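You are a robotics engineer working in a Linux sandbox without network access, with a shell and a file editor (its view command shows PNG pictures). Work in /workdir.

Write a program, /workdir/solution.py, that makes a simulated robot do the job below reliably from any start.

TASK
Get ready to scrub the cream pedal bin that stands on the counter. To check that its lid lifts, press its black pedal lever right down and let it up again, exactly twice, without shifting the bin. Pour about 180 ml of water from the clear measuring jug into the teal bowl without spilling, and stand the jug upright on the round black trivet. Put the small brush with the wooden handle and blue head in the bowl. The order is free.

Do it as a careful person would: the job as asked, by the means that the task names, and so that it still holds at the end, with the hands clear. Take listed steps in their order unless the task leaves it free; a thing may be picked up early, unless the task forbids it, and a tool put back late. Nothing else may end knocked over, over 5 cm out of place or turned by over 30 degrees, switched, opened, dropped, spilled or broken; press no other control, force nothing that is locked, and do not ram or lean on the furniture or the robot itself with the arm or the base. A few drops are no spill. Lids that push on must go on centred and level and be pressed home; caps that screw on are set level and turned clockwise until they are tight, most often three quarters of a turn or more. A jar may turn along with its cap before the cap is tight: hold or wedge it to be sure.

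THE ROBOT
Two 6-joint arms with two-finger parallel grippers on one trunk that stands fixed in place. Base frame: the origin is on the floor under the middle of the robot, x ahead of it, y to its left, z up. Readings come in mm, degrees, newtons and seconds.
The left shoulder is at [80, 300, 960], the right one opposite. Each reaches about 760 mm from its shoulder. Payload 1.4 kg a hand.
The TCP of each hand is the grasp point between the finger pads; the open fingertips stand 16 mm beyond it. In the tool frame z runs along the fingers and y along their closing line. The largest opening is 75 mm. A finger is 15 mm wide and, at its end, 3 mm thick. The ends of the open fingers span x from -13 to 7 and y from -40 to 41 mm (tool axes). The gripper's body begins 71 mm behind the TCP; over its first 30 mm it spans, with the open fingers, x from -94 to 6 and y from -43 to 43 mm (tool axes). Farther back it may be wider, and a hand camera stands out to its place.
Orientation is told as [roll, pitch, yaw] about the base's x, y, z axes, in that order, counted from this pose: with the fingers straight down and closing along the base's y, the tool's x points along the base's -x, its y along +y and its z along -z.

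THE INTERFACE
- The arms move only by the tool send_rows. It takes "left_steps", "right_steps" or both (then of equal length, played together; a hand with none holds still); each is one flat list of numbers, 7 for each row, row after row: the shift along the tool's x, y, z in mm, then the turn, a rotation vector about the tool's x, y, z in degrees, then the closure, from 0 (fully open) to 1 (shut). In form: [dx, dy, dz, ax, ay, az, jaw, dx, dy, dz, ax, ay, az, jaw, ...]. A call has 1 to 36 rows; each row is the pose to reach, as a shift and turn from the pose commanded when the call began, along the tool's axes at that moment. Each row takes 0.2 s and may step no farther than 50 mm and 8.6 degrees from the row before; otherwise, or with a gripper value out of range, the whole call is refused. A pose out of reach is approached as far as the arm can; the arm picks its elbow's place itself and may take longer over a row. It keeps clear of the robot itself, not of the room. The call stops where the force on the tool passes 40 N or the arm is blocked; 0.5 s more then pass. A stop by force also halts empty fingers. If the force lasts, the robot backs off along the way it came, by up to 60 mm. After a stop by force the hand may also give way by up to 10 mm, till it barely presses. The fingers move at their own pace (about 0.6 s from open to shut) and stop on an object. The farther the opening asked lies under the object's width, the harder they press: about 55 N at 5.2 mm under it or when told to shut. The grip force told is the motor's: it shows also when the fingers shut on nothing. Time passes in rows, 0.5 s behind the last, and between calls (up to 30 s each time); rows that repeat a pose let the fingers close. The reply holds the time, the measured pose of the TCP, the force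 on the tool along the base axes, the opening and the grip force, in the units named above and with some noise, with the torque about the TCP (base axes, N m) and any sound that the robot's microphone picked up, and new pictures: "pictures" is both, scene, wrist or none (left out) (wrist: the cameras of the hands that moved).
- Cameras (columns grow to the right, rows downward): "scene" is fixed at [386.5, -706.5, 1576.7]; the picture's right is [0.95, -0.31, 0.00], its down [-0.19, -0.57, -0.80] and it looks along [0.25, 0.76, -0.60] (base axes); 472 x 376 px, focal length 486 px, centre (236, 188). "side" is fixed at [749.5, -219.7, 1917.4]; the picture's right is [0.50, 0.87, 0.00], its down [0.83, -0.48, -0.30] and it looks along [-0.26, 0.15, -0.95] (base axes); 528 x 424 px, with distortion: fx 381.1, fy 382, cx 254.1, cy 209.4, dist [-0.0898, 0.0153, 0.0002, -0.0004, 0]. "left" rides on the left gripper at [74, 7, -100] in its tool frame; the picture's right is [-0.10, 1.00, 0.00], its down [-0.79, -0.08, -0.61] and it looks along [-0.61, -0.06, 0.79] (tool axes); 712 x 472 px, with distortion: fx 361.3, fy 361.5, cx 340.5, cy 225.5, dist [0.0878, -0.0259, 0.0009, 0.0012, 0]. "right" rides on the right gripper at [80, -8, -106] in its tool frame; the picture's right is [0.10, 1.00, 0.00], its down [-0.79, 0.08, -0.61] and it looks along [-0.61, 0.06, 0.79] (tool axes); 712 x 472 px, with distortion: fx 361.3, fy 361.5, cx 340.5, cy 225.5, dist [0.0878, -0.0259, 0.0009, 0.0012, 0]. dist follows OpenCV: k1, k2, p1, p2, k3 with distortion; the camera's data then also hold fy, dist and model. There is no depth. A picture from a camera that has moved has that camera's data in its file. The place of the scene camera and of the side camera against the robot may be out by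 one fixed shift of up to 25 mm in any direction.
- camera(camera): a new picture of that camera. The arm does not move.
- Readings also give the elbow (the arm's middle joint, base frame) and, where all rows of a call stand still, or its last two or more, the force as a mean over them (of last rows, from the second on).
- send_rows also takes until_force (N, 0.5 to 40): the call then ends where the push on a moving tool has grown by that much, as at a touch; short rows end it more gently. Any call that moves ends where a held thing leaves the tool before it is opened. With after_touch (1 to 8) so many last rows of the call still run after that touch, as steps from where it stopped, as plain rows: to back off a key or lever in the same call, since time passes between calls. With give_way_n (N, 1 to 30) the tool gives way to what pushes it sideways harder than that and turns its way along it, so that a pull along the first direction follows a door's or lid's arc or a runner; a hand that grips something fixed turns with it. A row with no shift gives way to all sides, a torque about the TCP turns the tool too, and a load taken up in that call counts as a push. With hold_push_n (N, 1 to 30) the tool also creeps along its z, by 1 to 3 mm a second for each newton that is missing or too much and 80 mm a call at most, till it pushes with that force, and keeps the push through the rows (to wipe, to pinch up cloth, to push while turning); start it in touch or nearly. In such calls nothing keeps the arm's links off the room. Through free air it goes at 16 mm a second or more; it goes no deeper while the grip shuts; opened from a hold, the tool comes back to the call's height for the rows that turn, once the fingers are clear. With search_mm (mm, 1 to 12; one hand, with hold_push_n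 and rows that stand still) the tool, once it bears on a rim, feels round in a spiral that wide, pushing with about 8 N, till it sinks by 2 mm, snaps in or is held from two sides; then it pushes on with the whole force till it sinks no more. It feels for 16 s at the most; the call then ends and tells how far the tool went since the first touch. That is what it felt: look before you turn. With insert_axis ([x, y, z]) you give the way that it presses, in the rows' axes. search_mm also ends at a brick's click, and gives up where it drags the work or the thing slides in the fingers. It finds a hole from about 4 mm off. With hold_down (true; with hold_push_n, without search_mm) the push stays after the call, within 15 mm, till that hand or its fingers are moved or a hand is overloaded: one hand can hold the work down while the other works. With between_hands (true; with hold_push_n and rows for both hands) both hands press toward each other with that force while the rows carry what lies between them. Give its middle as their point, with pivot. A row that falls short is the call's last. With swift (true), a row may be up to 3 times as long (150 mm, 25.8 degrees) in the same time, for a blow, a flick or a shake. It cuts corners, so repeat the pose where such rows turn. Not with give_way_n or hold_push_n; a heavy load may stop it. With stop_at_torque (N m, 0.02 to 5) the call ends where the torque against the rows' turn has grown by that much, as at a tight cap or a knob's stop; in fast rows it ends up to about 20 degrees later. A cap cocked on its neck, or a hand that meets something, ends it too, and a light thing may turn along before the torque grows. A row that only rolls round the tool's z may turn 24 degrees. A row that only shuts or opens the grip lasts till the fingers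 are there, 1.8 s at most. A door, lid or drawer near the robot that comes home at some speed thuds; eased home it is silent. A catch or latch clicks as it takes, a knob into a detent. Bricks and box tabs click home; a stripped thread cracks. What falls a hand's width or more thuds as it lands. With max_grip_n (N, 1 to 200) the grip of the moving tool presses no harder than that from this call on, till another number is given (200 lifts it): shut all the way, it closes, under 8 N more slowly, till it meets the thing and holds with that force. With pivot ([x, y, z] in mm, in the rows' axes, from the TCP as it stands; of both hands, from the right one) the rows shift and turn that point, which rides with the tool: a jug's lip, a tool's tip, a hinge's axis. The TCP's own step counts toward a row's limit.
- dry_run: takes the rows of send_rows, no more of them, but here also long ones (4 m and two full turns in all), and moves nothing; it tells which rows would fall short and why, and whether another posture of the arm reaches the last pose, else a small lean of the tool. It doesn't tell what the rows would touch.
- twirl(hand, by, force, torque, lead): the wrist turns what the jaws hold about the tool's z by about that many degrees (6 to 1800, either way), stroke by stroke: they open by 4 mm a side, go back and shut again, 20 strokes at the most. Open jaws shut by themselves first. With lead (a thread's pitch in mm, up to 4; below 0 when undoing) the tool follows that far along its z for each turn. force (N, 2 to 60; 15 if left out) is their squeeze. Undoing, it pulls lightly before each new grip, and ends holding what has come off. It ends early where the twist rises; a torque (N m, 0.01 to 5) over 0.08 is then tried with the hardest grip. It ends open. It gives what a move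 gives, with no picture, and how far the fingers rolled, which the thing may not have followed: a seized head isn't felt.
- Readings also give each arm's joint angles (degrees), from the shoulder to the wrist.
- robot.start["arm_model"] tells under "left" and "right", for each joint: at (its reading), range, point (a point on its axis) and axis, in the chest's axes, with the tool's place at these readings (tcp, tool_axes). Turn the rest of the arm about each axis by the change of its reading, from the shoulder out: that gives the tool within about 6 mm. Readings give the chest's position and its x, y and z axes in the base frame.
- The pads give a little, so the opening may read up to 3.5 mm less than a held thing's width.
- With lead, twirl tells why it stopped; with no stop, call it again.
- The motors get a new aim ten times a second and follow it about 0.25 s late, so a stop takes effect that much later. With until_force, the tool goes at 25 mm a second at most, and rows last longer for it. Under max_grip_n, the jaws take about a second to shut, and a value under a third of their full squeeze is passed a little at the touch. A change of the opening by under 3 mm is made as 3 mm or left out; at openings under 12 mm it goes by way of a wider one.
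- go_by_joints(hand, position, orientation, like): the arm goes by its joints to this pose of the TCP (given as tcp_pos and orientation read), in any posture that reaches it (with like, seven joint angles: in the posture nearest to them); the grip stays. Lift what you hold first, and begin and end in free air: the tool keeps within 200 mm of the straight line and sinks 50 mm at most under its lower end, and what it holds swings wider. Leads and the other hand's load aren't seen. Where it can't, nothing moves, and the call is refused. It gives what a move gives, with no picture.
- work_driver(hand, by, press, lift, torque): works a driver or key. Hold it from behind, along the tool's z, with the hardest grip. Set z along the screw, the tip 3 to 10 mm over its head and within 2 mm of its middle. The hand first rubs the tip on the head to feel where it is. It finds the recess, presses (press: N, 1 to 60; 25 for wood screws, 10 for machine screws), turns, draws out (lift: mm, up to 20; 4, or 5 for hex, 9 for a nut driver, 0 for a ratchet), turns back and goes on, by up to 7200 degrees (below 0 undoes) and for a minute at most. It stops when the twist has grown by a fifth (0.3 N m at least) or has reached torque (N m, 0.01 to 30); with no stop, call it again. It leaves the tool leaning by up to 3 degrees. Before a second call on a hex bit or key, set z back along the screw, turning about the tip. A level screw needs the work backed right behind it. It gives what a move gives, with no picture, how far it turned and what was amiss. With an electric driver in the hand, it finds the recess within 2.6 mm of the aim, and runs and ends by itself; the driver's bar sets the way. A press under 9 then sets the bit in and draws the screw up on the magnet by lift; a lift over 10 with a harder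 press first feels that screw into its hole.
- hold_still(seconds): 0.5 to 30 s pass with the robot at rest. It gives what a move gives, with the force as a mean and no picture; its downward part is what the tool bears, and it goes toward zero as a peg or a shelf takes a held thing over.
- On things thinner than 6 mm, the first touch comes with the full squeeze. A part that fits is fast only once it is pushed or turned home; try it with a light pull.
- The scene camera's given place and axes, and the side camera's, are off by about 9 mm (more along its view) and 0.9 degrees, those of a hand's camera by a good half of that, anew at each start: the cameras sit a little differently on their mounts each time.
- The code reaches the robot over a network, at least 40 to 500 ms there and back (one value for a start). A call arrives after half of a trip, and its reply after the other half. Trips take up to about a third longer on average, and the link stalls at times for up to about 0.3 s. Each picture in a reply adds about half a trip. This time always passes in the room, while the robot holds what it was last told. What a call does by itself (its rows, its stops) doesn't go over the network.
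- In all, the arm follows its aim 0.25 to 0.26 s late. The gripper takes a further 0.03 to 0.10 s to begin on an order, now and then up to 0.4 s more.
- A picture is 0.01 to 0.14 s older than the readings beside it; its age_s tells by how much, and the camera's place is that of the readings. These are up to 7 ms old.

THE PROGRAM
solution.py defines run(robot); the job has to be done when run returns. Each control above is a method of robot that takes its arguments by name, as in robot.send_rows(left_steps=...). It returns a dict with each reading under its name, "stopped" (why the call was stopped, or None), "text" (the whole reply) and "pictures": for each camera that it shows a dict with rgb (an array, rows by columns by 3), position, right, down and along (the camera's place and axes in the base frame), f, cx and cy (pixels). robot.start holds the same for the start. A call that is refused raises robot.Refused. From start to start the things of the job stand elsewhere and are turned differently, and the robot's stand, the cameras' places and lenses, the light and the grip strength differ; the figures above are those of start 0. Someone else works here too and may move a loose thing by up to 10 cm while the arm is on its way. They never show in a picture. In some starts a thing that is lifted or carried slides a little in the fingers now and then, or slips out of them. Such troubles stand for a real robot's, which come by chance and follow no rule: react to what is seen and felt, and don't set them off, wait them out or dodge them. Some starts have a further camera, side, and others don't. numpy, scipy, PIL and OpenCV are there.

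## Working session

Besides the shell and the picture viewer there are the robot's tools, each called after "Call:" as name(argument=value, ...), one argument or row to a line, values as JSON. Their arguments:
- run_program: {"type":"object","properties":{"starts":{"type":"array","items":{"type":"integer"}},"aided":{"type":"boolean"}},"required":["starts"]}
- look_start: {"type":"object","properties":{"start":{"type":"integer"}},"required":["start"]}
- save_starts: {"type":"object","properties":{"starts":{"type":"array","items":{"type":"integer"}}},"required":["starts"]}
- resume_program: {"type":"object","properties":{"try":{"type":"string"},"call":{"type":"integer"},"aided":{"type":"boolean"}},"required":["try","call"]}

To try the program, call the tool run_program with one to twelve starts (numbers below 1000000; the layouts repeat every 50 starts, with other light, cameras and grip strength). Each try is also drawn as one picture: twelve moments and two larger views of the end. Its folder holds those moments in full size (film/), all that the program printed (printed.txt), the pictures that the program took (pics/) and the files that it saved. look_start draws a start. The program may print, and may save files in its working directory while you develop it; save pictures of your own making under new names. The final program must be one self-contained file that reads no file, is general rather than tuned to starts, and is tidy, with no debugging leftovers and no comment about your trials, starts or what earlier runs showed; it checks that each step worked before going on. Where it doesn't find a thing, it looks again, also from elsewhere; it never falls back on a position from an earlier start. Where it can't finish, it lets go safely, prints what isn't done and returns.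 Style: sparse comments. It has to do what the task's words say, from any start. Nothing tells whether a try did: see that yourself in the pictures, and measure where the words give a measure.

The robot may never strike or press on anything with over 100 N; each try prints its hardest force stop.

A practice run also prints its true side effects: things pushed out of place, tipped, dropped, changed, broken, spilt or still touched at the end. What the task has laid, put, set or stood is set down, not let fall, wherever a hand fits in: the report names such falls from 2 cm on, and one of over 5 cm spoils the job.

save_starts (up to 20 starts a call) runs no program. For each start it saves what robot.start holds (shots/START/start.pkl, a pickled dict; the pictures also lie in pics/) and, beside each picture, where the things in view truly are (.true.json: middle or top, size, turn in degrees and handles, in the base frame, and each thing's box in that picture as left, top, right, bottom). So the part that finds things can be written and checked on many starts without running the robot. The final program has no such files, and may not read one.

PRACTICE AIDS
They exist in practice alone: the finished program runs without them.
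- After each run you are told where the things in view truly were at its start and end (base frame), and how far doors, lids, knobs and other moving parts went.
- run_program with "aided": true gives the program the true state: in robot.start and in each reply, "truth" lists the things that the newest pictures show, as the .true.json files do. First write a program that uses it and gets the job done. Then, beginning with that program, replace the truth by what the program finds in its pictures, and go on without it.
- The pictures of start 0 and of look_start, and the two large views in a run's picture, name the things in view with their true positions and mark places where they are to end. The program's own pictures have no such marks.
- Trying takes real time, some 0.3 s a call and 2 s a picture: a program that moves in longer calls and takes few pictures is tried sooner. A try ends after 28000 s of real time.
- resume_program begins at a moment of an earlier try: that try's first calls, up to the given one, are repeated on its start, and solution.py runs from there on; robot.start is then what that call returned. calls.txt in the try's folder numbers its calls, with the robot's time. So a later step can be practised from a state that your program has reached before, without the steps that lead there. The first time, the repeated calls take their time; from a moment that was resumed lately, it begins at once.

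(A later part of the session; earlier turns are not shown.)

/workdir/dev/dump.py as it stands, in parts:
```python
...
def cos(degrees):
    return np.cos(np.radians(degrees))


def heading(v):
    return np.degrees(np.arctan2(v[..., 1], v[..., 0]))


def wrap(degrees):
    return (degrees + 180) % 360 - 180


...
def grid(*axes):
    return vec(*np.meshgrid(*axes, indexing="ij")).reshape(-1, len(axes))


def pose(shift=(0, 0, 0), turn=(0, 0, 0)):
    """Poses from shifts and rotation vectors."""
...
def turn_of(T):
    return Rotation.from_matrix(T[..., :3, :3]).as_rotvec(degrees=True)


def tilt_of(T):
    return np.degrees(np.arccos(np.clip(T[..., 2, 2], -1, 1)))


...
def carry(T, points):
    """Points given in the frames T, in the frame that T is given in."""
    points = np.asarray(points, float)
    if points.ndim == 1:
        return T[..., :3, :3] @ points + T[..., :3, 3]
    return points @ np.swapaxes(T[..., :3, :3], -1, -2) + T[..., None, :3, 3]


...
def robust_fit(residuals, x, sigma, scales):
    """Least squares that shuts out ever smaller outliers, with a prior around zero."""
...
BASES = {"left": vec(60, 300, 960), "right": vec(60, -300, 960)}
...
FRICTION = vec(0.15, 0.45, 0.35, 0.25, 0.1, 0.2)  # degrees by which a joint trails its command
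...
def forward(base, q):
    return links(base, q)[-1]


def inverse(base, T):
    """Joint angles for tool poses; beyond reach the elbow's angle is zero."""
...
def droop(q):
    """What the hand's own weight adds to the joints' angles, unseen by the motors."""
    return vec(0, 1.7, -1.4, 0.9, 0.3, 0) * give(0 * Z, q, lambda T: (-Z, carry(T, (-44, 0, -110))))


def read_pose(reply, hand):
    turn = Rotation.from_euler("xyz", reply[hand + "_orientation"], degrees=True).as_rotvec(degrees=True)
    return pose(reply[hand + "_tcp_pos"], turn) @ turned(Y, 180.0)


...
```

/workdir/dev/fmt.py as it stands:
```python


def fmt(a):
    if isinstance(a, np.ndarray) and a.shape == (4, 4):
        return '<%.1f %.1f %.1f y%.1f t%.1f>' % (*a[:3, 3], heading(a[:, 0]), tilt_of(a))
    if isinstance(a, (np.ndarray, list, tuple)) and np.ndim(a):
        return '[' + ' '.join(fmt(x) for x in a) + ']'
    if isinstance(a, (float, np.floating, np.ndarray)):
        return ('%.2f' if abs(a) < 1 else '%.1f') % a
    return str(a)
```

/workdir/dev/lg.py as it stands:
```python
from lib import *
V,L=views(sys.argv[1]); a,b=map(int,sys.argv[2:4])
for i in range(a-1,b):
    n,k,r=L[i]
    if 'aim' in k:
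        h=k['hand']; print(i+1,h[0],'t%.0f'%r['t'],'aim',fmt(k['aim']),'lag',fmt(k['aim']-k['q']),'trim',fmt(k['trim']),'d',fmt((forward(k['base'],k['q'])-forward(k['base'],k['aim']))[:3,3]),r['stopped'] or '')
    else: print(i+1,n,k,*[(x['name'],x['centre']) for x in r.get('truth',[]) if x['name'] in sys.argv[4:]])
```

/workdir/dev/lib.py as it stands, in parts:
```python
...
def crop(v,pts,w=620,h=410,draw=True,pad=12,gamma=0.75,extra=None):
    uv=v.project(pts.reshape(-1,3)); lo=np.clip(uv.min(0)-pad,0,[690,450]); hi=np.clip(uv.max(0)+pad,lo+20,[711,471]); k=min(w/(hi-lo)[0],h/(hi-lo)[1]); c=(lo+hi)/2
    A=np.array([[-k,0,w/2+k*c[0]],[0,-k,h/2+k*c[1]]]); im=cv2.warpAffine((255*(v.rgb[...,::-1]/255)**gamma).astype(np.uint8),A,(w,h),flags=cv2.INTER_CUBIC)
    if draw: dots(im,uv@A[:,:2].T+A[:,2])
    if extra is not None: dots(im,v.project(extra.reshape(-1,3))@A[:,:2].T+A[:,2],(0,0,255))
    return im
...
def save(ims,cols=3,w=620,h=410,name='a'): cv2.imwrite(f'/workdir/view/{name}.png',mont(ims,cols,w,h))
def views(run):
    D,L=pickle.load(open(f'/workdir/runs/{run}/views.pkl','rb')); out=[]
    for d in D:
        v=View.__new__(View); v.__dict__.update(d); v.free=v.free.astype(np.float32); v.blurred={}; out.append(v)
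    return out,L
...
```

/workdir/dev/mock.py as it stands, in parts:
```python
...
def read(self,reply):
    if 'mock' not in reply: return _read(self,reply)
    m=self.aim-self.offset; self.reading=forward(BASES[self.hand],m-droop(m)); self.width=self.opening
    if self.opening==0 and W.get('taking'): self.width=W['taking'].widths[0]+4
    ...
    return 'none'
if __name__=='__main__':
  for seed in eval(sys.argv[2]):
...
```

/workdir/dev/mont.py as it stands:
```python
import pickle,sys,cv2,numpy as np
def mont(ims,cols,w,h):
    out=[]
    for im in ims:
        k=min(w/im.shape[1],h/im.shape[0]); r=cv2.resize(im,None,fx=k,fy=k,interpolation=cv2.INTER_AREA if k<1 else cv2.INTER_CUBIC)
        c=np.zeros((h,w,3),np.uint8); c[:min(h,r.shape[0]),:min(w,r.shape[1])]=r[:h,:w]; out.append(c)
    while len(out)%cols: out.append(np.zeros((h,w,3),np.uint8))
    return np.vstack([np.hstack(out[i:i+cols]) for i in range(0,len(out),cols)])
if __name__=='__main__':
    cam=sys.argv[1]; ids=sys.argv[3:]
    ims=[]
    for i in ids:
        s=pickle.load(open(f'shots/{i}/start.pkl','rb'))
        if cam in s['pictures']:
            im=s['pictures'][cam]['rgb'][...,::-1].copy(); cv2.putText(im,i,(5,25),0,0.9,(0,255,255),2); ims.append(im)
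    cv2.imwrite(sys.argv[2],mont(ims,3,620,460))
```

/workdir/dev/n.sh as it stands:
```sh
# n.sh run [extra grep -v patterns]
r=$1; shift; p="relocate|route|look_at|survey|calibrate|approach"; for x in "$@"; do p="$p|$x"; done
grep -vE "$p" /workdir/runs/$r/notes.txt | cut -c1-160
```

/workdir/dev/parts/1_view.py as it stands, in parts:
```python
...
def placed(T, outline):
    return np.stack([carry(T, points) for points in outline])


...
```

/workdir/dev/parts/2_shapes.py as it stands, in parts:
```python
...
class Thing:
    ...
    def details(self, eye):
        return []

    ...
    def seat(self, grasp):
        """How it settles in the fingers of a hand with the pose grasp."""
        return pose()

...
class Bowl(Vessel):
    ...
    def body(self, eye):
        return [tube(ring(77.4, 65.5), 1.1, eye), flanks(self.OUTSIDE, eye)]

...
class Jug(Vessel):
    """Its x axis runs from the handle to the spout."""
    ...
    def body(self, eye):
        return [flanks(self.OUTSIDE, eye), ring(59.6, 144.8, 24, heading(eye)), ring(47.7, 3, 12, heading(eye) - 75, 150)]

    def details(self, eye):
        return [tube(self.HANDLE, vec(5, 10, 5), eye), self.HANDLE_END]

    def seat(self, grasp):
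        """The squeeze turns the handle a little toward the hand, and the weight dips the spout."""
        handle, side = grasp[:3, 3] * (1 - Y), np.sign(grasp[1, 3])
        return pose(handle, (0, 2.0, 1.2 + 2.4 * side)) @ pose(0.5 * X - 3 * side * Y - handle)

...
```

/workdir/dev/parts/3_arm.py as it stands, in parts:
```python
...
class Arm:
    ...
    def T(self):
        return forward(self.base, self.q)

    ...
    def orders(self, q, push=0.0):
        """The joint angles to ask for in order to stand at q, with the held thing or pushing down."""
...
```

```bash
cd /workdir; sh dev/n.sh 019_start17
```

```text
0/-1 STEP any of the job 
24/9 STEP pressing the pedal twice 
28/11 find bin <712.2 248.2 914.8 y-0.2 t0.0> 0.44 [0.22 0.28 0.82 0.47] TRUE<720 250 1087 y-90 t0>
32/12 confirm bin <718.0 247.4 913.7 y-0.2 t0.0> 0.50 6.0 [0.37 0.15 0.88 0.59] TRUE<720 250 1087 y-90 t0>
35/13 confirm bin <718.7 247.0 914.5 y-0.4 t0.0> 0.49 7.1 [0.37 0.14 0.86 0.60] TRUE<720 250 1087 y-90 t0>
37/13 bear [1 4] [-0.75 0.15 -2.3] [0.00] 
38/13 bear [28.3 4] [-0.76 -0.69 -29.6] [6.5] 
39/13 bear [-9.7 0] [1.4 1.2 7.1] [-0.00] 
41/13 bear [1 4] [-0.15 0.64 -2.3] [0.00] 
42/13 bear [28.3 4] [-0.22 0.43 -29.7] [6.5] 
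43/13 bear [-9.7 0] [-0.01 1.4 6.5] [-0.00] 
44/13 STEP pouring 180 ml into the bowl 
48/15 find bowl <621.9 30.2 916.3 y-0.0 t0.0> 0.58 [0.35 0.47 0.66 0.82] TRUE<630 30 949 y-90 t0>
52/17 find jug <719.7 -189.8 914.2 y84.0 t0.0> 0.40 [0.28 0.06 0.55 0.14 -0.01 1.4] TRUE<729 -191 915 y85 t0>
52/17 water jug 256.6 36.8 0.31 0.18 12.0 
52/17 take_jug [-119.2 -26.0 -128.1 22.7] 
56/18 confirm jug <722.1 -189.2 914.0 y83.7 t0.0> 0.34 2.7 [0.35 0.06 0.00 0.27 -0.03 1.4] TRUE<729 -191 915 y85 t0>
59/19 confirm jug <722.9 -190.1 913.4 y82.7 t0.0> 0.35 3.9 [0.36 0.09 0.34 0.20 -0.02 1.1] TRUE<729 -191 915 y85 t0>
65/19 gripped jug 9.6 <-95.4 8.0 81.4 y88.2 t111.7> TRUE<729 -192 916 y85 t1>
68/20 hold jug <718.1 -195.2 942.4 y85.3 t2.0> 0.22 False [-3.9 0.00 10.4] -1.5 9.4 TRUE<714 -195 941 y85 t3>
68/20 pour <-0.0 -0.0 0.0 y110.0 t0.0> 30.3 
70/21 confirm bowl <623.3 28.8 913.6 y-0.0 t0.0> 0.61 3.3 [0.47 0.46 0.68 0.84] TRUE<630 30 949 y-90 t0>
75/22 hold jug <690.5 -123.4 959.3 y109.5 t6.3> 0.23 False [1.1 0.00 5.2] -5.8 9.4 TRUE<688 -132 960 y109 t1>
79/22 STOPPED stopped in row 2 (right hand): the arm was blocked; the commanded pose is now the measured one 
80/22 TROUBLE stopped in row 2 (right hand): the arm was blocked; the commanded pose is now the measured one 
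83/22 STEP pouring 180 ml into the bowl 
87/24 find bowl <621.7 31.1 916.4 y-0.0 t0.0> 0.59 [0.36 0.46 0.69 0.85] TRUE<630 30 949 y-90 t0>
87/24 pour <-0.0 -0.0 0.0 y110.0 t0.0> 30.5 
89/25 confirm bowl <623.4 29.7 913.8 y-0.0 t0.0> 0.63 3.4 [0.46 0.49 0.72 0.85] TRUE<630 30 949 y-90 t0>
91/26 hold jug <689.6 -123.0 955.9 y109.3 t8.7> 0.23 False [3.2 0.00 2.7] -8.9 9.4 TRUE<685 -130 956 y109 t1>
97/27 confirm bowl <623.2 29.7 913.9 y-0.0 t0.0> 0.63 3.3 [0.46 0.49 0.72 0.84] TRUE<630 30 949 y-90 t0>
98/28 hold jug <700.1 -133.4 989.6 y109.1 t42.6> 0.24 False [-1.7 0.00 11.7] -4.3 9.4 TRUE<678 -109 1053 y-71 t43>
101/28 tilt jug <679.8 -133.1 1028.5 y111.5 t71.1> <682.4 -132.8 1028.7 y110.0 t71.3> 131.4 125.2 TRUE<667 -79 1068 y-73 t72>
102/29 tilt jug TRUE<667 -79 1067 y-73 t72>
105/30 confirm bowl <625.4 28.8 912.0 y-0.0 t0.0> 0.63 3.0 [0.46 0.48 0.73 0.85] TRUE<630 30 949 y-90 t0>
105/30 water bowl 143.8 26.0 0.43 0.20 0.61 
105/30 poured 133.9 
106/31 hold jug <703.8 -137.2 985.7 y108.5 t42.7> 0.24 False [-2.1 0.00 11.9] -4.1 9.4 TRUE<682 -109 1051 y-72 t43>
109/31 tilt jug <679.5 -130.9 1035.1 y112.4 t75.4> <681.5 -130.4 1037.3 y110.0 t75.4> 182.9 76.1 TRUE<666 -74 1070 y-74 t76>
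110/32 tilt jug TRUE<666 -74 1070 y-74 t76>
113/33 confirm bowl <624.9 29.0 912.5 y-0.0 t0.0> 0.63 2.4 [0.47 0.50 0.72 0.85] TRUE<630 30 949 y-90 t0>
113/33 water bowl 188.1 29.9 0.46 0.19 0.61 
113/33 poured 184.0 
114/33 STEP standing the jug on the trivet 
114/33 stand <10.0 -10.0 933.0 y80.0 t0.0> 44.0 
116/34 hold jug <553.0 -183.4 966.5 y80.9 t7.6> 0.19 False [1.8 0.00 8.5] -7.3 9.3 TRUE<544 -187 965 y80 t0>
120/36 find trivet <524.5 -172.9 916.6 y-5.7 t0.0> 0.41 [0.82 -0.15 0.62 0.68 0.06] TRUE<534 -174 924 y-1 t0>
121/37 hold jug <552.7 -183.4 966.8 y80.4 t3.9> 0.18 False [-1.5 0.00 12.1] -3.6 9.3 TRUE<544 -186 964 y80 t0>
128/37 put jug <534.5 -182.9 933.0 y80.0 t0.0> <535.2 -182.4 934.0 y80.2 t0.2> TRUE<543 -186 934 y80 t0>
136/40 find jug <534.3 -185.2 935.1 y79.2 t0.0> 0.37 [0.24 0.10 0.50 0.13 0.01 1.2] TRUE<543 -186 933 y80 t0>
136/40 water jug 71.3 11.7 0.32 0.15 2.1 
136/40 left in jug 71.3 76.1 
136/40 STEP putting the brush in the bowl 
140/42 find bowl <622.4 31.2 915.4 y-0.0 t0.0> 0.59 [0.39 0.47 0.68 0.84] TRUE<630 30 949 y-90 t0>
140/42 water bowl 182.0 29.4 0.49 0.14 1.2 
140/42 final level 182.0 
144/44 find brush <615.4 -47.1 914.9 y-0.4 t0.0> 0.69 [0.76 0.89 0.55 0.54] TRUE<624 -48 916 y0 t0>
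144/44 take_brush left 23.4 [-150.0 0.00 50.0] 
150/45 confirm brush <618.3 -47.1 913.5 y-0.3 t0.0> 0.59 3.3 [0.52 0.90 0.53 0.43] TRUE<624 -48 916 y0 t0>
153/46 confirm brush <617.6 -46.6 912.3 y0.4 t0.0> 0.52 3.2 [0.51 0.86 0.40 0.32] TRUE<624 -48 916 y0 t0>
157/46 gripped brush 16.2 <-156.9 1.0 18.4 y179.8 t129.4> TRUE<625 -49 916 y-1 t0>
158/46 lift 14.0 
159/47 hold brush <604.8 -87.0 984.9 y-15.5 t1.7> 0.50 True [5.2 0.00 -10.0] 0.59 16.2 TRUE<618 -90 986 y-15 t1>
159/47 lay -30 34.0 
162/48 hold brush <658.7 0.8 1003.9 y-32.6 t1.9> 0.51 True [-8.9 0.00 8.1] 1.6 16.2 TRUE<655 15 1009 y-30 t1>
165/49 confirm bowl <624.5 29.3 914.4 y-0.0 t0.0> 0.62 3.1 [0.34 0.48 0.80 0.86] TRUE<630 30 949 y-90 t0>
168/49 put brush <643.1 18.5 947.9 y-30.0 t19.3> <644.5 16.1 943.8 y-30.3 t19.4> TRUE<643 23 953 y-30 t18>
176/52 in bowl brush <624.5 23.1 935.0 y-38.1 t27.7> 0.45 [0.40 0.72 0.28 0.40] [18.9 -20.9 8.1] TRUE<638 26 934 y-30 t30>
176/52 STEP clearing the hands 
178/52 cpu 67 time 421.9 
```

```bash
cd /workdir; sh dev/n.sh 019_start24 bear bin; cd dev; python lg.py 019_start17 72 83
```

```text
0/-1 STEP any of the job 
24/9 STEP pressing the pedal twice 
44/13 STEP pouring 180 ml into the bowl 
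48/15 find bowl <574.6 -21.4 915.4 y-0.0 t0.0> 0.60 [0.38 0.46 0.72 0.84] TRUE<580 -20 949 y-90 t0>
52/17 find jug <675.5 -199.2 913.4 y89.8 t0.0> 0.46 [0.31 0.23 0.57 0.12 0.10 1.4] TRUE<680 -198 915 y90 t0>
52/17 water jug 295.1 41.5 0.30 0.20 9.6 
52/17 take_jug [-117.6 -26.0 -128.9 18.4] 
55/18 confirm jug <679.1 -200.7 914.1 y88.8 t0.0> 0.35 4.8 [0.32 0.15 0.00 0.24 0.01 1.4] TRUE<680 -198 915 y90 t0>
58/19 confirm jug <678.7 -200.7 913.1 y88.7 t0.0> 0.43 6.1 [0.32 0.18 0.41 0.34 0.01 1.3] TRUE<680 -198 915 y90 t0>
62/19 gripped jug 9.8 <-94.3 7.9 84.0 y87.1 t111.4> TRUE<680 -200 916 y90 t0>
65/20 hold jug <661.1 -202.7 941.9 y91.5 t1.7> 0.30 False [1.1 0.00 0.51] 0.48 9.8 TRUE<665 -202 942 y90 t2>
65/20 pour <-0.0 -0.0 0.0 y120.0 t0.0> 51.7 
67/21 confirm bowl <575.9 -22.5 914.5 y-0.0 t0.0> 0.61 1.9 [0.45 0.47 0.71 0.81] TRUE<580 -20 949 y-90 t0>
70/22 hold jug <658.9 -165.6 959.5 y118.6 t0.3> 0.27 False [-0.11 0.00 0.13] 0.35 9.8 TRUE<661 -165 961 y118 t0>
75/23 confirm bowl <576.2 -22.4 914.3 y-0.0 t0.0> 0.61 2.2 [0.45 0.46 0.71 0.82] TRUE<580 -20 949 y-90 t0>
76/24 hold jug <664.6 -178.1 988.9 y119.5 t42.6> 0.31 False [0.04 0.00 0.71] 0.77 9.8 TRUE<650 -149 1052 y-63 t43>
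79/24 tilt jug <663.0 -172.9 1017.4 y122.4 t68.2> <663.3 -173.3 1024.1 y120.0 t68.6> 128.5 166.6 TRUE<637 -122 1058 y-63 t69>
80/25 tilt jug TRUE<637 -122 1058 y-63 t69>
83/26 confirm bowl <576.2 -22.7 914.1 y0.0 t0.0> 0.61 0.33 [0.45 0.48 0.71 0.82] TRUE<580 -20 949 y-90 t0>
83/26 water bowl 140.6 25.7 0.36 0.20 0.60 
83/26 poured 130.9 
84/27 hold jug <667.3 -178.4 994.0 y118.2 t42.2> 0.31 False [0.43 0.00 0.54] 0.45 9.4 TRUE<651 -148 1059 y-63 t43>
87/27 tilt jug <661.6 -171.8 1025.3 y122.7 t71.7> <662.5 -171.9 1030.6 y120.0 t72.0> 180.5 117.0 TRUE<635 -119 1063 y-64 t73>
88/28 tilt jug TRUE<635 -119 1063 y-64 t73>
91/29 confirm bowl <576.5 -23.5 913.7 y-0.0 t0.0> 0.61 1.2 [0.45 0.47 0.72 0.82] TRUE<580 -20 949 y-90 t0>
91/29 water bowl 184.5 29.6 0.36 0.23 0.60 
91/29 poured 181.3 
92/29 STEP standing the jug on the trivet 
92/29 stand <0.0 0.0 933.0 y120.0 t0.0> 50.0 
94/30 hold jug <496.8 -304.6 965.2 y119.2 t0.5> 0.32 False [0.06 0.00 0.67] -0.09 9.4 TRUE<499 -305 964 y118 t0>
101/32 find trivet <494.8 -305.1 915.9 y11.2 t0.0> 0.45 [1.1 -0.22 0.64 0.86 -0.14] TRUE<500 -306 924 y-170 t0>
102/33 hold jug <496.3 -305.7 968.8 y119.6 t0.5> 0.32 False [0.88 0.00 0.83] 0.60 9.4 TRUE<499 -305 969 y118 t0>
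107/33 put jug <494.8 -305.1 933.0 y120.0 t0.0> <496.1 -304.1 937.5 y120.0 t0.6> TRUE<496 -306 935 y120 t2>
115/36 find jug <493.0 -305.6 934.2 y119.7 t0.0> 0.35 [0.30 0.15 0.41 0.09 0.03 1.1] TRUE<498 -305 933 y120 t0>
115/36 water jug 114.0 17.5 0.36 0.10 2.1 
115/36 left in jug 114.0 117.0 
115/36 STEP putting the brush in the bowl 
119/38 find bowl <575.9 -21.6 914.8 y-0.0 t0.0> 0.63 [0.45 0.49 0.71 0.85] TRUE<580 -20 949 y-90 t0>
119/38 water bowl 182.0 29.4 0.51 0.17 1.2 
119/38 final level 182.0 
123/40 find brush <456.0 -96.4 915.2 y-82.8 t0.0> 0.65 [0.80 0.81 0.56 0.44] TRUE<461 -95 916 y-83 t0>
123/40 take_brush left 21.9 [-135.0 0.00 45.0] 
127/41 confirm brush <455.6 -94.9 915.2 y-83.0 t0.0> 0.67 1.6 [0.81 0.77 0.54 0.56] TRUE<461 -95 916 y-83 t0>
129/42 confirm brush <455.4 -94.4 915.0 y-83.1 t0.0> 0.64 2.1 [0.80 0.71 0.50 0.53] TRUE<461 -95 916 y-83 t0>
134/42 gripped brush 16.0 <-142.3 -0.2 15.9 y-180.0 t135.1> TRUE<461 -95 916 y-83 t0>
135/42 lift 14.0 
136/43 hold brush <454.8 -97.0 998.4 y-83.3 t2.3> 0.55 True [-4.6 0.00 -0.26] 2.4 16.0 TRUE<460 -95 1000 y-83 t0>
136/43 lay -30 42.0 
138/44 hold brush <595.9 -33.6 1008.7 y-30.6 t0.6> 0.50 False [-6.6 0.00 1.1] 2.8 16.0 TRUE<599 -31 1006 y-30 t2>
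140/45 confirm bowl <576.1 -21.7 915.3 y-0.0 t0.0> 0.58 0.56 [0.40 0.51 0.79 0.64] TRUE<580 -20 949 y-90 t0>
142/45 put brush <594.8 -32.5 947.9 y-30.0 t19.3> <595.4 -34.0 950.6 y-30.0 t18.7> TRUE<603 -37 953 y-30 t16>
150/48 in bowl brush <594.1 -35.0 947.4 y-29.5 t19.7> 0.61 [0.65 0.87 0.47 0.46] [40.2 -25.9 23.4] TRUE<601 -35 946 y-30 t20>
150/48 STEP clearing the hands 
152/48 cpu 63 time 332.8 
72 r t179 aim [3.9 33.7 59.7 19.0 -10.6 4.4] lag [0.04 -0.24 -0.25 -0.11 -0.07 0.17] trim [-0.11 -0.56 -0.17 0.50 0.28 -0.24] d [-0.60 -0.45 -5.0] 
73 r t180 aim [3.9 33.7 59.7 19.0 -10.6 4.4] lag [0.13 -0.18 0.23 -0.56 -0.26 0.14] trim [-0.11 -0.76 -0.30 0.50 0.28 -0.24] d [-0.38 -0.83 -2.1] 
74 r t183 aim [4.3 39.1 50.5 22.7 11.9 -2.7] lag [0.01 0.85 -1.0 0.77 0.28 -0.35] trim [-0.05 -0.31 -0.12 0.20 0.11 -0.10] d [-1.6 -0.73 3.7] 
75 camera {'camera': 'right'}
76 r t186 aim [4.3 39.1 50.5 22.7 11.9 -2.7] lag [-0.03 -0.09 0.50 -0.20 0.00 0.14] trim [-0.05 0.44 -0.94 0.71 0.39 -0.32] d [0.78 0.23 2.3] 
77 r t187 aim [4.3 39.1 50.5 22.7 11.9 -2.7] lag [-0.01 -0.20 0.59 -0.29 -0.00 0.15] trim [-0.05 0.44 -0.94 0.71 0.39 -0.32] d [0.94 0.13 1.5] 
78 r t191 aim [19.5 33.5 50.7 20.6 -15.9 -37.3] lag [-0.19 -0.71 0.09 -0.80 -0.19 -0.24] trim [-0.01 0.11 -0.24 0.18 0.10 -0.08] d [0.14 2.9 -9.8] 
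79 send_rows {}
80 r t194 aim [19.6 34.9 51.2 25.1 -15.6 -37.8] lag [0.13 0.07 0.05 -0.02 -0.07 -0.03] trim [0.00 0.00 0.00 0.00 0.00 0.00] d [0.23 -1.2 1.1] 
81 l t196 aim [-22.8 5.6 51.2 82.1 -4.7 5.4] lag [-0.24 0.15 -0.74 0.66 0.69 -0.21] trim [0.00 0.00 -0.00 -0.00 0.00 -0.00] d [0.79 -0.56 -1.9] 
82 r t197 aim [19.6 34.9 51.2 25.1 -15.6 -37.8] lag [0.07 0.04 0.12 -0.09 0.01 0.04] trim [0.00 0.00 0.00 0.00 0.00 0.00] d [0.13 -0.79 1.1] 
83 r t203 aim [4.3 39.1 50.5 22.7 11.9 -2.7] lag [0.02 0.72 -0.74 0.05 0.17 0.16] trim [0.00 0.00 0.00 0.00 0.00 0.00] d [-2.3 -1.0 2.0] 
```

```bash
cd /workdir/dev; sed -n 78,80p ../runs/019_start17/calls.txt | cut -c1-400; cat > t34.py <<'E'
from lib import *
V,L=views('019_start17'); print(L[78][2]['text'][:900])
class A(Arm):
    def __init__(s): pass
for run,ml in (('019_start17',256),('019_start24',295),('019_start26',300),('019_start5',260)):
    V,L=views(run); print(run)
    for i,(n,k,r) in enumerate(L):
        if r.get('stopped'): print(i+1,'STOP',r['stopped'][:40])
        if k.get('held')=='jug' and n=='send_rows' and i<100:
            a=A(); a.base=k['base']; a.held=Jug(); a.held.ml=ml; a.hold=k['hold']; a.rest=915; h=k['hand']
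            m=inverse(BASES[h],read_pose(r,h)); a.offset=k['q']-m-droop(m)
            o=a.orders(k['aim'])+k['trim']+FRICTION*k['sense']; d=inv(read_pose(r,h))@forward(BASES[h],o)
            print('%d:%.0f/%.1f'%(i+1,norm(d[:3,3]),norm(turn_of(d))),end=' ')
    print()
E
python t34.py
```

```text
78 191.2 s send_rows
79 192.9 s send_rows
80 194.0 s go_by_joints
t: 192.9
left_tcp_pos: [411.1, 142.2, 1152.3]
left_orientation: [-2.2, -42.3, -26.4]
left_ft_force: [-0.3, -0.8, 0.7]
left_torque: [-0.04, 0.0, 0.0]
left_width: 75.0
left_gripper_force: 0.1
left_joint angles: [22.4, 5.3, 0.0, 65.7, 66.9, 85.2, -2.9]
left_elbow: [101.0, 283.0, 1222.9]
right_tcp_pos: [673.6, -159.1, 1100.4]
right_orientation: [-68.4, -42.2, 76.8]
right_ft_force: [-0.6, 0.8, -2.9]
right_torque: [-0.11, -0.11, 0.06]
right_width: 9.4
right_gripper_force: 59.7
right_joint angles: [20.0, 34.2, 0.0, 65.5, 6.9, 107.7, -40.6]
right_elbow: [218.1, -242.0, 1178.0]
right joints allow a turn about the tool's z of: [160.0, -70.0]
chest position: [-0.2, 0.1, 960.0]
chest axes: [[1.0, 0.0, -0.0001], [0.0, 1.0, 0.0], [0.0001, 0.0, 1.0]]
stops so far: 1
stopped in row 2 (right hand): the arm was blocked; the commanded pose is now the measured one
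019_start17
66:33/5.5 67:61/9.3 71:63/9.7 72:67/10.3 73:69/10.7 74:44/6.7 76:42/6.6 77:41/6.6 78:62/9.9 79 STOP stopped in row 2 (right hand): the arm w
82:47/8.0 83:39/6.9 90:40/7.0 92:46/7.7 93:45/7.1 94:61/10.0 95:61/9.7 96:61/9.8 99:49/8.4 100:25/5.1 
019_start24
63:17/2.1 64:64/9.8 68:65/10.3 69:37/5.7 71:37/5.6 72:63/9.9 73:66/10.2 74:67/10.4 77:65/10.4 78:53/8.6 79:51/8.0 81:48/7.9 82:48/7.8 85:53/8.5 86:41/6.7 87:41/6.7 89:50/8.2 90:50/8.3 92:38/5.8 93:29/3.9 95:32/4.6 96:35/4.9 97:33/4.8 
019_start26
67:59/10.3 68:66/10.4 72:70/11.0 73 STOP stopped in row 2 (right hand): the arm w
76:38/6.6 83 STOP stopped in row 8 (right hand): the arm w
86:28/4.5 93:55/9.4 96:54/9.3 
019_start5
66:38/6.0 67:56/8.0 71:57/8.0 73:39/7.3 75:40/6.9 76:39/6.8 77:41/7.2 78:42/7.5 79:38/7.4 80:37/7.2 83:40/7.7 84:22/4.2 85:22/4.2 87:49/8.5 88:49/8.5 91:49/8.5 92:47/8.5 98:59/9.6 100:58/9.5 
```

```bash
cd /workdir/dev; cat > t34.py <<'E'
from lib import *
for run,idx in (('019_start17',range(77,83)),('019_start26',[*range(71,76),*range(81,87)])):
    V,L=views(run); print(run)
    for i in idx:
        n,k,r=L[i]; j=[x for x in r.get('truth',[]) if x['name']=='measuring jug']
        print(i+1,n,r.get('t'),r.get('right_tcp_pos'),r.get('right_orientation'),r.get('right_ft_force'),(r.get('stopped') or '')[:20],[(x['centre'],x['tilt']) for x in j])
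E
python t34.py; sh n.sh 019_start26 bear bin | sed -n 3,32p
```

```text
019_start17
78 send_rows 191.2 [677.2, -155.6, 1125.6] [-74.1, -45.5, 80.6] [6.3, 2.3, -2.1]  [([679.0, -107.0, 1043.0], 43)]
79 send_rows 192.9 [673.6, -159.1, 1100.4] [-68.4, -42.2, 76.8] [-0.6, 0.8, -2.9] stopped in row 2 (ri [([668.0, -114.0, 1019.0], 44)]
80 go_by_joints 194.0 [673.8, -160.3, 1101.5] [-68.5, -42.3, 76.8] [5.5, 2.4, -2.1]  [([668.0, -114.0, 1019.0], 44)]
81 send_rows 195.6 [673.8, -160.0, 1101.2] [-68.5, -42.2, 76.7] [0.8, 0.2, -4.7]  [([668.0, -114.0, 1019.0], 44)]
82 send_rows 197.3 [673.7, -159.9, 1101.5] [-68.5, -42.2, 76.8] [2.5, 1.6, -2.5]  [([668.0, -114.0, 1019.0], 44)]
83 send_rows 202.9 [703.0, -222.4, 1057.4] [-7.9, -72.4, 23.3] [-3.2, 0.2, -3.8]  [([690.0, -146.0, 1030.0], 1)]
019_start26
72 send_rows 178.1 [699.3, -148.9, 1055.7] [16.3, -72.6, -20.0] [8.6, 2.2, -3.0]  [([715.0, -73.0, 1017.0], 3)]
73 send_rows 179.8 [690.6, -152.7, 1031.8] [5.2, -68.6, -9.3] [-2.2, -1.7, -2.2] stopped in row 2 (ri [([703.0, -79.0, 994.0], 7)]
74 go_by_joints 180.8 [690.9, -153.1, 1033.4] [5.8, -68.8, -9.9] [6.4, 1.6, -0.9]  [([703.0, -79.0, 994.0], 7)]
75 send_rows 182.3 [690.9, -153.1, 1033.2] [5.7, -68.8, -9.8] [1.9, 0.7, -2.9]  [([703.0, -79.0, 994.0], 7)]
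76 send_rows 184.0 [690.9, -153.1, 1033.6] [5.8, -68.8, -9.9] [5.4, 1.1, -2.3]  [([703.0, -78.0, 994.0], 7)]
82 camera None None None None  [([703.0, -78.0, 994.0], 7)]
83 send_rows 199.1 [678.3, -135.5, 1024.0] [9.7, -67.4, 4.7] [-2.4, 0.0, -2.2] stopped in row 8 (ri [([665.0, -62.0, 992.0], 5)]
84 go_by_joints 200.1 [678.6, -135.5, 1025.1] [9.9, -67.5, 4.5] [-1.9, 0.1, -3.9]  [([665.0, -62.0, 992.0], 5)]
85 send_rows 201.8 [678.7, -135.5, 1025.1] [9.9, -67.5, 4.5] [0.5, 0.0, -3.7]  [([665.0, -62.0, 992.0], 5)]
86 send_rows 203.4 [679.1, -135.9, 1025.6] [9.9, -67.7, 4.5] [4.9, 2.3, -0.8]  [([665.0, -62.0, 992.0], 5)]
87 send_rows 205.4 [679.1, -136.0, 1025.6] [9.9, -67.7, 4.6] [3.6, 1.2, -1.9]  [([665.0, -62.0, 992.0], 5)]
46/13 STEP pouring 180 ml into the bowl 
50/15 find bowl <619.7 125.2 915.4 y0.0 t0.0> 0.62 [0.42 0.48 0.74 0.86] TRUE<630 130 949 y-90 t0>
54/17 find jug <716.9 -54.8 914.8 y88.3 t0.0> 0.45 [0.31 0.21 0.51 0.19 0.02 1.4] TRUE<730 -48 915 y90 t0>
54/17 water jug 298.4 41.9 0.31 0.15 12.1 
54/17 take_jug [-121.9 -26.0 -127.6 17.2] 
58/18 confirm jug <721.2 -56.4 914.7 y89.5 t0.0> 0.34 6.5 [0.22 0.11 0.00 0.26 0.03 1.4] TRUE<730 -48 915 y90 t0>
61/19 confirm jug <721.0 -57.3 913.1 y87.9 t0.0> 0.40 3.3 [0.33 0.19 0.32 0.28 -0.01 1.3] TRUE<730 -48 915 y90 t0>
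66/19 gripped jug 9.7 <-95.6 8.9 78.4 y87.6 t112.4> TRUE<730 -48 916 y90 t1>
69/20 hold jug <707.2 -63.8 945.5 y91.6 t1.6> 0.28 False [-0.51 0.00 1.0] 0.64 9.4 TRUE<717 -56 944 y90 t2>
69/20 pour <-17.4 -13.4 0.0 y110.0 t0.0> 28.2 
71/21 confirm bowl <621.8 123.1 913.4 y-0.0 t0.0> 0.62 3.6 [0.49 0.47 0.69 0.85] TRUE<630 130 949 y-90 t0>
73/21 STOPPED stopped in row 2 (right hand): the arm was blocked; the commanded pose is now the measured one 
74/21 TROUBLE stopped in row 2 (right hand): the arm was blocked; the commanded pose is now the measured one 
76/21 STEP pouring 180 ml into the bowl 
80/23 find bowl <620.1 125.0 914.9 y-0.0 t0.0> 0.62 [0.43 0.48 0.72 0.85] TRUE<630 130 949 y-90 t0>
80/23 pour <-17.5 -13.4 0.0 y110.0 t0.0> 28.4 
82/24 confirm bowl <622.3 123.3 913.0 y-0.0 t0.0> 0.62 3.4 [0.47 0.48 0.69 0.85] TRUE<630 130 949 y-90 t0>
83/24 STOPPED stopped in row 8 (right hand): the arm was blocked; the commanded pose is now the measured one 
84/24 TROUBLE stopped in row 8 (right hand): the arm was blocked; the commanded pose is now the measured one 
86/24 STEP pouring 180 ml into the bowl 
90/26 find bowl <620.1 124.9 915.0 y-0.0 t0.0> 0.62 [0.43 0.47 0.71 0.85] TRUE<630 130 949 y-90 t0>
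90/26 pour <-9.5 -7.3 0.0 y110.0 t0.0> 11.7 
92/27 confirm bowl <622.7 123.4 912.9 y-0.0 t0.0> 0.64 3.7 [0.48 0.49 0.71 0.86] TRUE<630 130 949 y-90 t0>
94/28 hold jug <676.6 -39.6 953.0 y107.7 t10.2> 0.26 True [7.8 0.00 -4.6] -10.4 9.7 TRUE<675 -40 955 y110 t1>
94/28 TROUBLE the right arm cannot reach far enough 
96/28 STEP pouring 180 ml into the bowl 
100/30 find bowl <620.3 125.0 914.8 y-0.0 t0.0> 0.62 [0.44 0.48 0.71 0.85] TRUE<630 130 949 y-90 t0>
100/30 pour <-0.0 -0.0 0.0 y-180.0 t0.0> -36.0 
100/30 TROUBLE the bowl is out of reach 
102/30 STEP standing the jug on the trivet 
```

```bash
cd /workdir/dev; cat > t34.py <<'E'
from lib import *
R=[];E=[]
for run in ('019_start17','019_start24','019_start26','019_start5','014_start0','014_start8'):
    V,L=views(run); prev={}
    for i,(n,k,r) in enumerate(L):
        if 'aim' in k and n=='send_rows':
            h=k['hand']; e=k['aim']-k['q']+k['trim']+FRICTION*k['sense']
            if h in prev:
                mv=k['q']-prev[h]; high=k['held']=='jug' and (forward(k['base'],k['q'])@k['hold'])[2,3]>940
                if high: R.append((e,k['sense'],mv))
                elif not k['held'] and not 36<i<46: E.append((e,k['sense'],mv))
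            prev[h]=k['q']
for name,D in (('jug',R),('empty',E)):
    e,s,m=map(np.array,zip(*D)); print(name,len(e))
    for j in range(6):
        print(j,*['%s n%d %s'%(t,ok.sum(),np.round(np.percentile(e[ok,j],(10,50,90)),2).tolist()) for t,ok in (('+',(s[:,j]>.99)&(abs(m[:,j])>.15)),('-',(s[:,j]<-.99)&(abs(m[:,j])>.15)))])
E
python t34.py
```

```text
jug 204
0 + n40 [0.08, 0.2, 0.34] - n49 [-0.3, -0.2, -0.11]
1 + n63 [0.49, 0.79, 1.27] - n50 [-1.24, -0.97, -0.42]
2 + n67 [0.03, 0.49, 1.02] - n58 [-0.88, -0.5, -0.12]
3 + n54 [0.14, 0.71, 2.61] - n76 [-1.04, -0.57, -0.01]
4 + n62 [0.07, 0.32, 0.53] - n52 [-0.77, -0.32, -0.04]
5 + n46 [0.05, 0.26, 0.55] - n58 [-0.69, -0.41, -0.15]
empty 425
0 + n125 [-0.1, 0.19, 0.41] - n146 [-0.45, -0.2, 0.07]
1 + n191 [-0.02, 0.52, 0.88] - n105 [-1.43, -0.67, -0.11]
2 + n139 [-0.01, 0.37, 1.07] - n183 [-1.06, -0.51, 0.42]
3 + n145 [-0.22, 0.37, 0.9] - n178 [-0.8, -0.36, 0.08]
4 + n150 [-0.02, 0.32, 0.64] - n149 [-0.67, -0.35, -0.05]
5 + n134 [-0.07, 0.27, 0.57] - n148 [-0.69, -0.27, -0.02]
```

```bash
cd /workdir/dev; cat t29.py; cat t33.py | head -40
```

```text
from lib import *
import re
for run in ('014_start0','014_start8','010_start2'):
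    V,L=views(run); j=Jug()
    ids=[int(re.match(r'\d+/(\d+)',l)[1]) for l in open(f'../runs/{run}/notes.txt') if 'hold jug' in l]
    h0=V[ids[0]].hold; print(run)
    for i in range(ids[0],ids[-1]+2):
        v=V[i]
        if v.hand!=V[ids[0]].hand: continue
        A=v.T@inv(v.mount); T=A@h0
        tr=[x for x in v.truth if x['name']=='measuring jug'][0]
        def res(x):
            U=T@pose((-96,0,81))@pose(x[:3],x[3:])@pose((96,0,-81))
            box=carry(U,grid((-103,70),(-60,60),(0,145)))[:,2]
            return np.r_[carry(U,(-16.5,0,72.5))-tr['centre'],carry(U,(-96.5,0,81))-tr['handles'][0],tilt_of(U)-tr['tilt'],wrap(heading(U[:,0])-tr['yaw']-180)*cos(tr['tilt']), .5*(box.max()-box.min()-np.diff(tr['foot_top_z']))]
        x=robust_fit(res,np.zeros(6)+.1,np.ones(6)*10,[30]*4+[5]*8)
        note(i,x[:3],x[3:],abs(res(x)).max())
from lib import *
G=pose((-96,0,81))
V,L=views('014_start0'); j=Jug()
h0=V[20].hold@G@pose((.7,0,0),(0,1.8,3.6))@inv(G)
for i in (25,28,30,31):
    v=V[i]; A=v.T@inv(v.mount)
    def slid(x): return A@pose(x*(1-Y),x*Y)@h0
    for blur in (3.0,1.5):
      for W in (np.ones(6),vec(0,0,0,0,0,1)):
        xs=peaks(lambda x:j.evidence([v],slid(x),blur)@W,j.slides,6,2.5)
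        f=[j.refine([v],slid(x),vec(.5,.2,.5,.4,.5,.2),A) for x in xs]; k=np.argmax([a[1] for a in f]); c=inv(h0@G)@inv(A)@f[k][0]@G
        note(i,blur,W[0],[a[1] for a in f],xs[k],c[:3,3],turn_of(c),j.evidence([v],f[k][0],.7))
```

```bash
cd /workdir/dev; cat > t35.py <<'E'
from lib import *
import re
G=pose((-96,0,81)); ims=[]
for run,ids in (('019_start17',(20,22,28,34)),('019_start26',(28,)),('019_start5',())):
    V,L=views(run); j=Jug()
    al=[int(re.match(r'\d+/(\d+)',l)[1]) for l in open(f'../runs/{run}/notes.txt') if 'hold jug' in l]
    h0=V[al[0]].hold
    for i in ids or al[1:2]:
        v=V[i]; A=v.T@inv(v.mount); T=A@h0; eye=carry(inv(T),v.eye)
        pts=np.concatenate([placed(T,o)[0] for o in j.body(eye)+j.details(eye)])
        ims.append(crop(v,pts,640,430,extra=carry(T,j.prints[0])[::3],pad=60))
save(ims,3,640,430)
E
python t35.py
```

```text
(no output)
```

View /workdir/view/a.png

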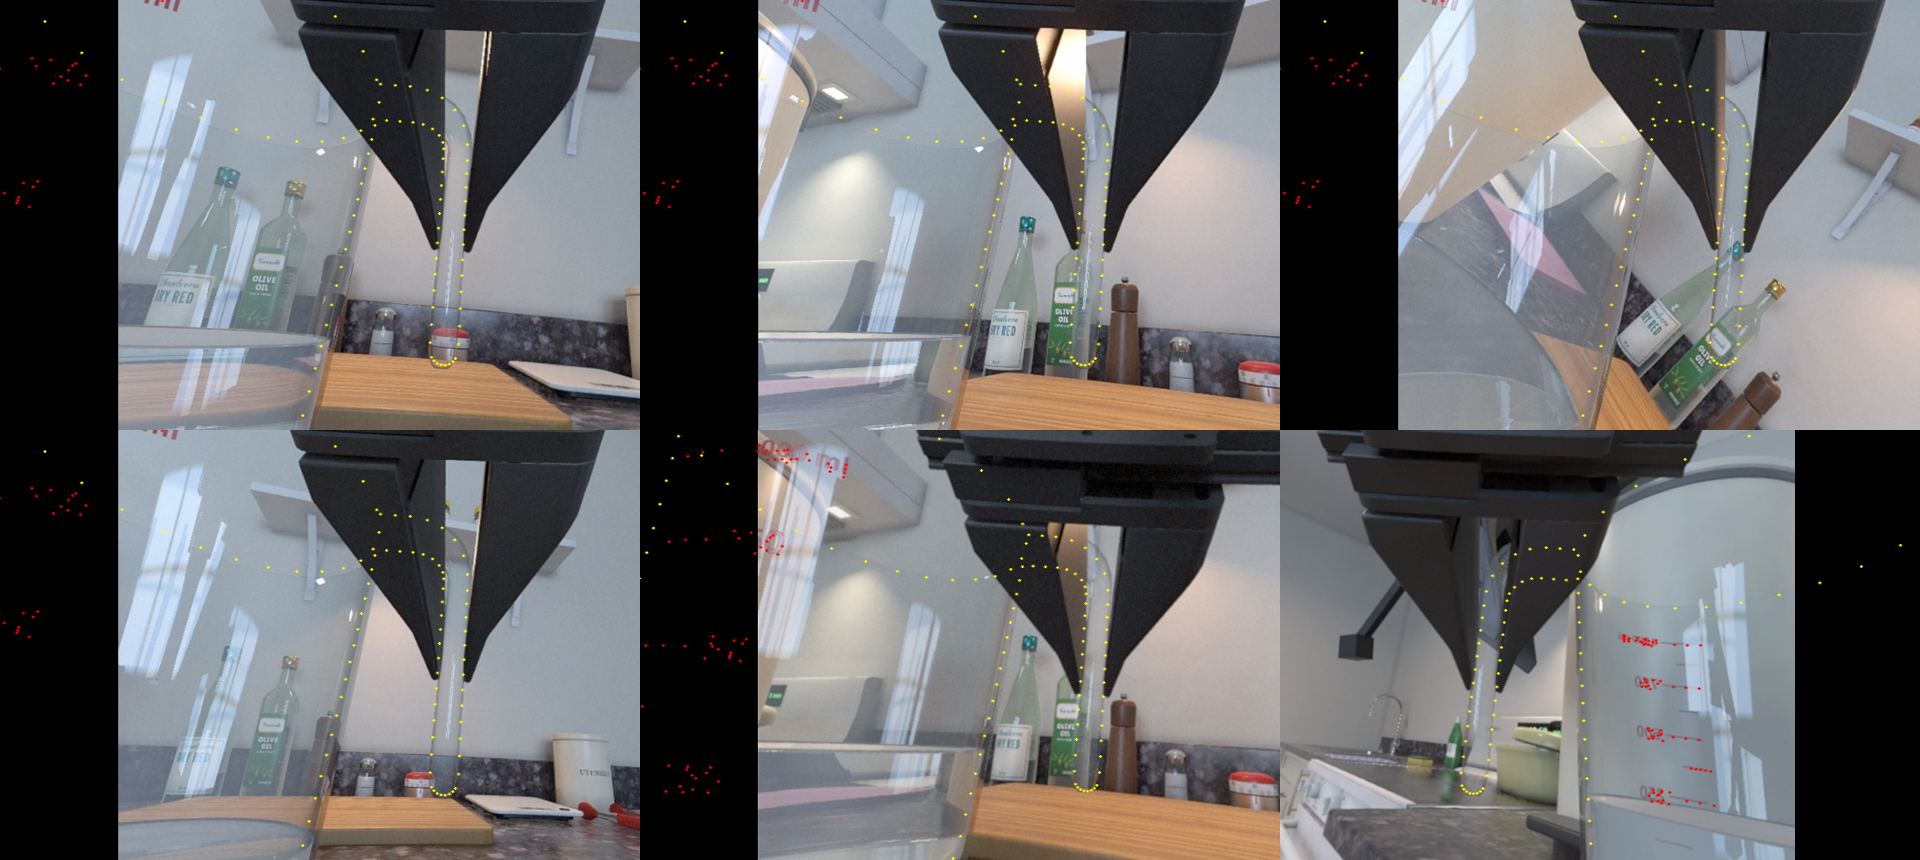

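```bash
cd /workdir/dev; cat > inh.py <<'E'
from lib import *
import re
G=pose((-96,0,81))
def true_x(v,T):
    tr=[x for x in v.truth if x['name']=='measuring jug'][0]
    def res(x):
        U=T@G@pose(x[:3],x[3:])@inv(G)
        box=carry(U,grid((-103,70),(-60,60),(0,145)))[:,2]
        return np.r_[carry(U,(-16.5,0,72.5))-tr['centre'],carry(U,(-96.5,0,81))-tr['handles'][0],tilt_of(U)-tr['tilt'],wrap(heading(U[:,0])-tr['yaw']-180)*cos(tr['tilt']), .5*(box.max()-box.min()-np.diff(tr['foot_top_z']))]
    return robust_fit(res,np.zeros(6)+.1,np.ones(6)*10,[30]*4+[5]*8)
def holds(run):
    V,L=views(run); N=open(f'../runs/{run}/notes.txt').read().splitlines()
    ids=[int(re.match(r'\d+/(\d+)',l)[1]) for l in N if 'hold jug' in l]
    l=[l for l in N if 'approach jug' in l][-1]; a,b=[np.array(m.split()[:3],float) for m in re.findall(r'<(.*?)>',l)]
    h0=V[ids[0]].hold
    if run<'019': h0=h0@Jug().seat(inv(h0))
    return [(i,V[i],V[i].T@inv(V[i].mount),h0,b-a) for i in ids]
RUNS=('010_start2','014_start0','014_start8','019_start5','019_start17','019_start24','019_start26')
if __name__=='__main__':
  for run in RUNS:
    print(run,*[f'{i}:'+str(true_x(v,pose(g)@A@h0).round().astype(int)).replace('  ',' ') for i,v,A,h0,g in holds(run)])
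E
python inh.py
```

```text
010_start2 44:[-2 -2 -3 1 0 0] 46:[-4 0 -1 -1 0 0] 48:[-2 1 -5 0 0 0] 51:[ 0 1 -2 0 0 0] 54:[-1 2 -2 -1 0 0] 57:[-1 1 -2 -1 0 0] 64:[-5 1 -9 0 0 0] 66:[-5 1 -9 1 0 0]
014_start0 20:[ 0 -4 -1 1 -1 0] 22:[-4 -4 0 1 0 0] 24:[-4 -3 -4 1 0 0] 27:[-3 -3 -5 2 0 0] 30:[ -3 -6 -10  4 -1  0] 34:[-2 -6 -9 5 0 0] 36:[-4 -5 -8 4 0 0]
014_start8 20:[ 1 -1 -2 -2 -1 0] 22:[-4 -2 -5 -1 0 0] 24:[ 1 1 -5 -1 0 -1] 27:[ 2 0 -4 -1 -1 -1] 30:[ 3 1 -4 -1 0 -1] 33:[ 2 0 -4 -1 -1 -1] 36:[ 3 0 -4 -1 0 0] 40:[-1 0 -3 -1 0 0] 42:[-1 0 -2 -1 0 -1]
019_start5 20:[-1 -3 -3 0 0 2] 22:[-3 -5 -5 0 0 2] 24:[ 2 -3 -5 -1 -1 2] 30:[-3 -5 -5 0 0 3] 32:[ 2 -4 -5 -2 0 2] 38:[ 1 -4 -4 0 0 2] 40:[ 1 -4 -4 -1 0 2] 46:[-1 -4 -4 -1 0 3] 48:[ 1 -3 -5 -1 -1 2] 51:[ 1 -3 -2 0 -1 2] 54:[ 0 -3 -3 0 -1 3]
019_start17 20:[-2 -2 -4 1 0 -1] 22:[-5 -1 -2 -1 1 -1] 26:[-3 -1 -3 1 0 -1] 28:[-1 0 -6 1 1 -1] 31:[ 0 -1 -3 0 0 -1] 34:[-4 -2 -5 0 0 0] 37:[-3 -1 -6 0 0 0]
019_start24 20:[-3 1 -5 1 0 -2] 22:[-4 1 -2 0 0 -2] 24:[-2 3 -7 3 0 -2] 27:[-2 2 -4 0 0 -2] 30:[-3 2 -4 1 -1 -2] 33:[-3 2 -4 0 0 -2]
019_start26 20:[-2 0 -4 1 0 -1] 28:[-7 1 -3 1 0 1] 31:[-5 -1 -3 -1 1 1] 34:[-5 -1 -4 1 0 0]
```

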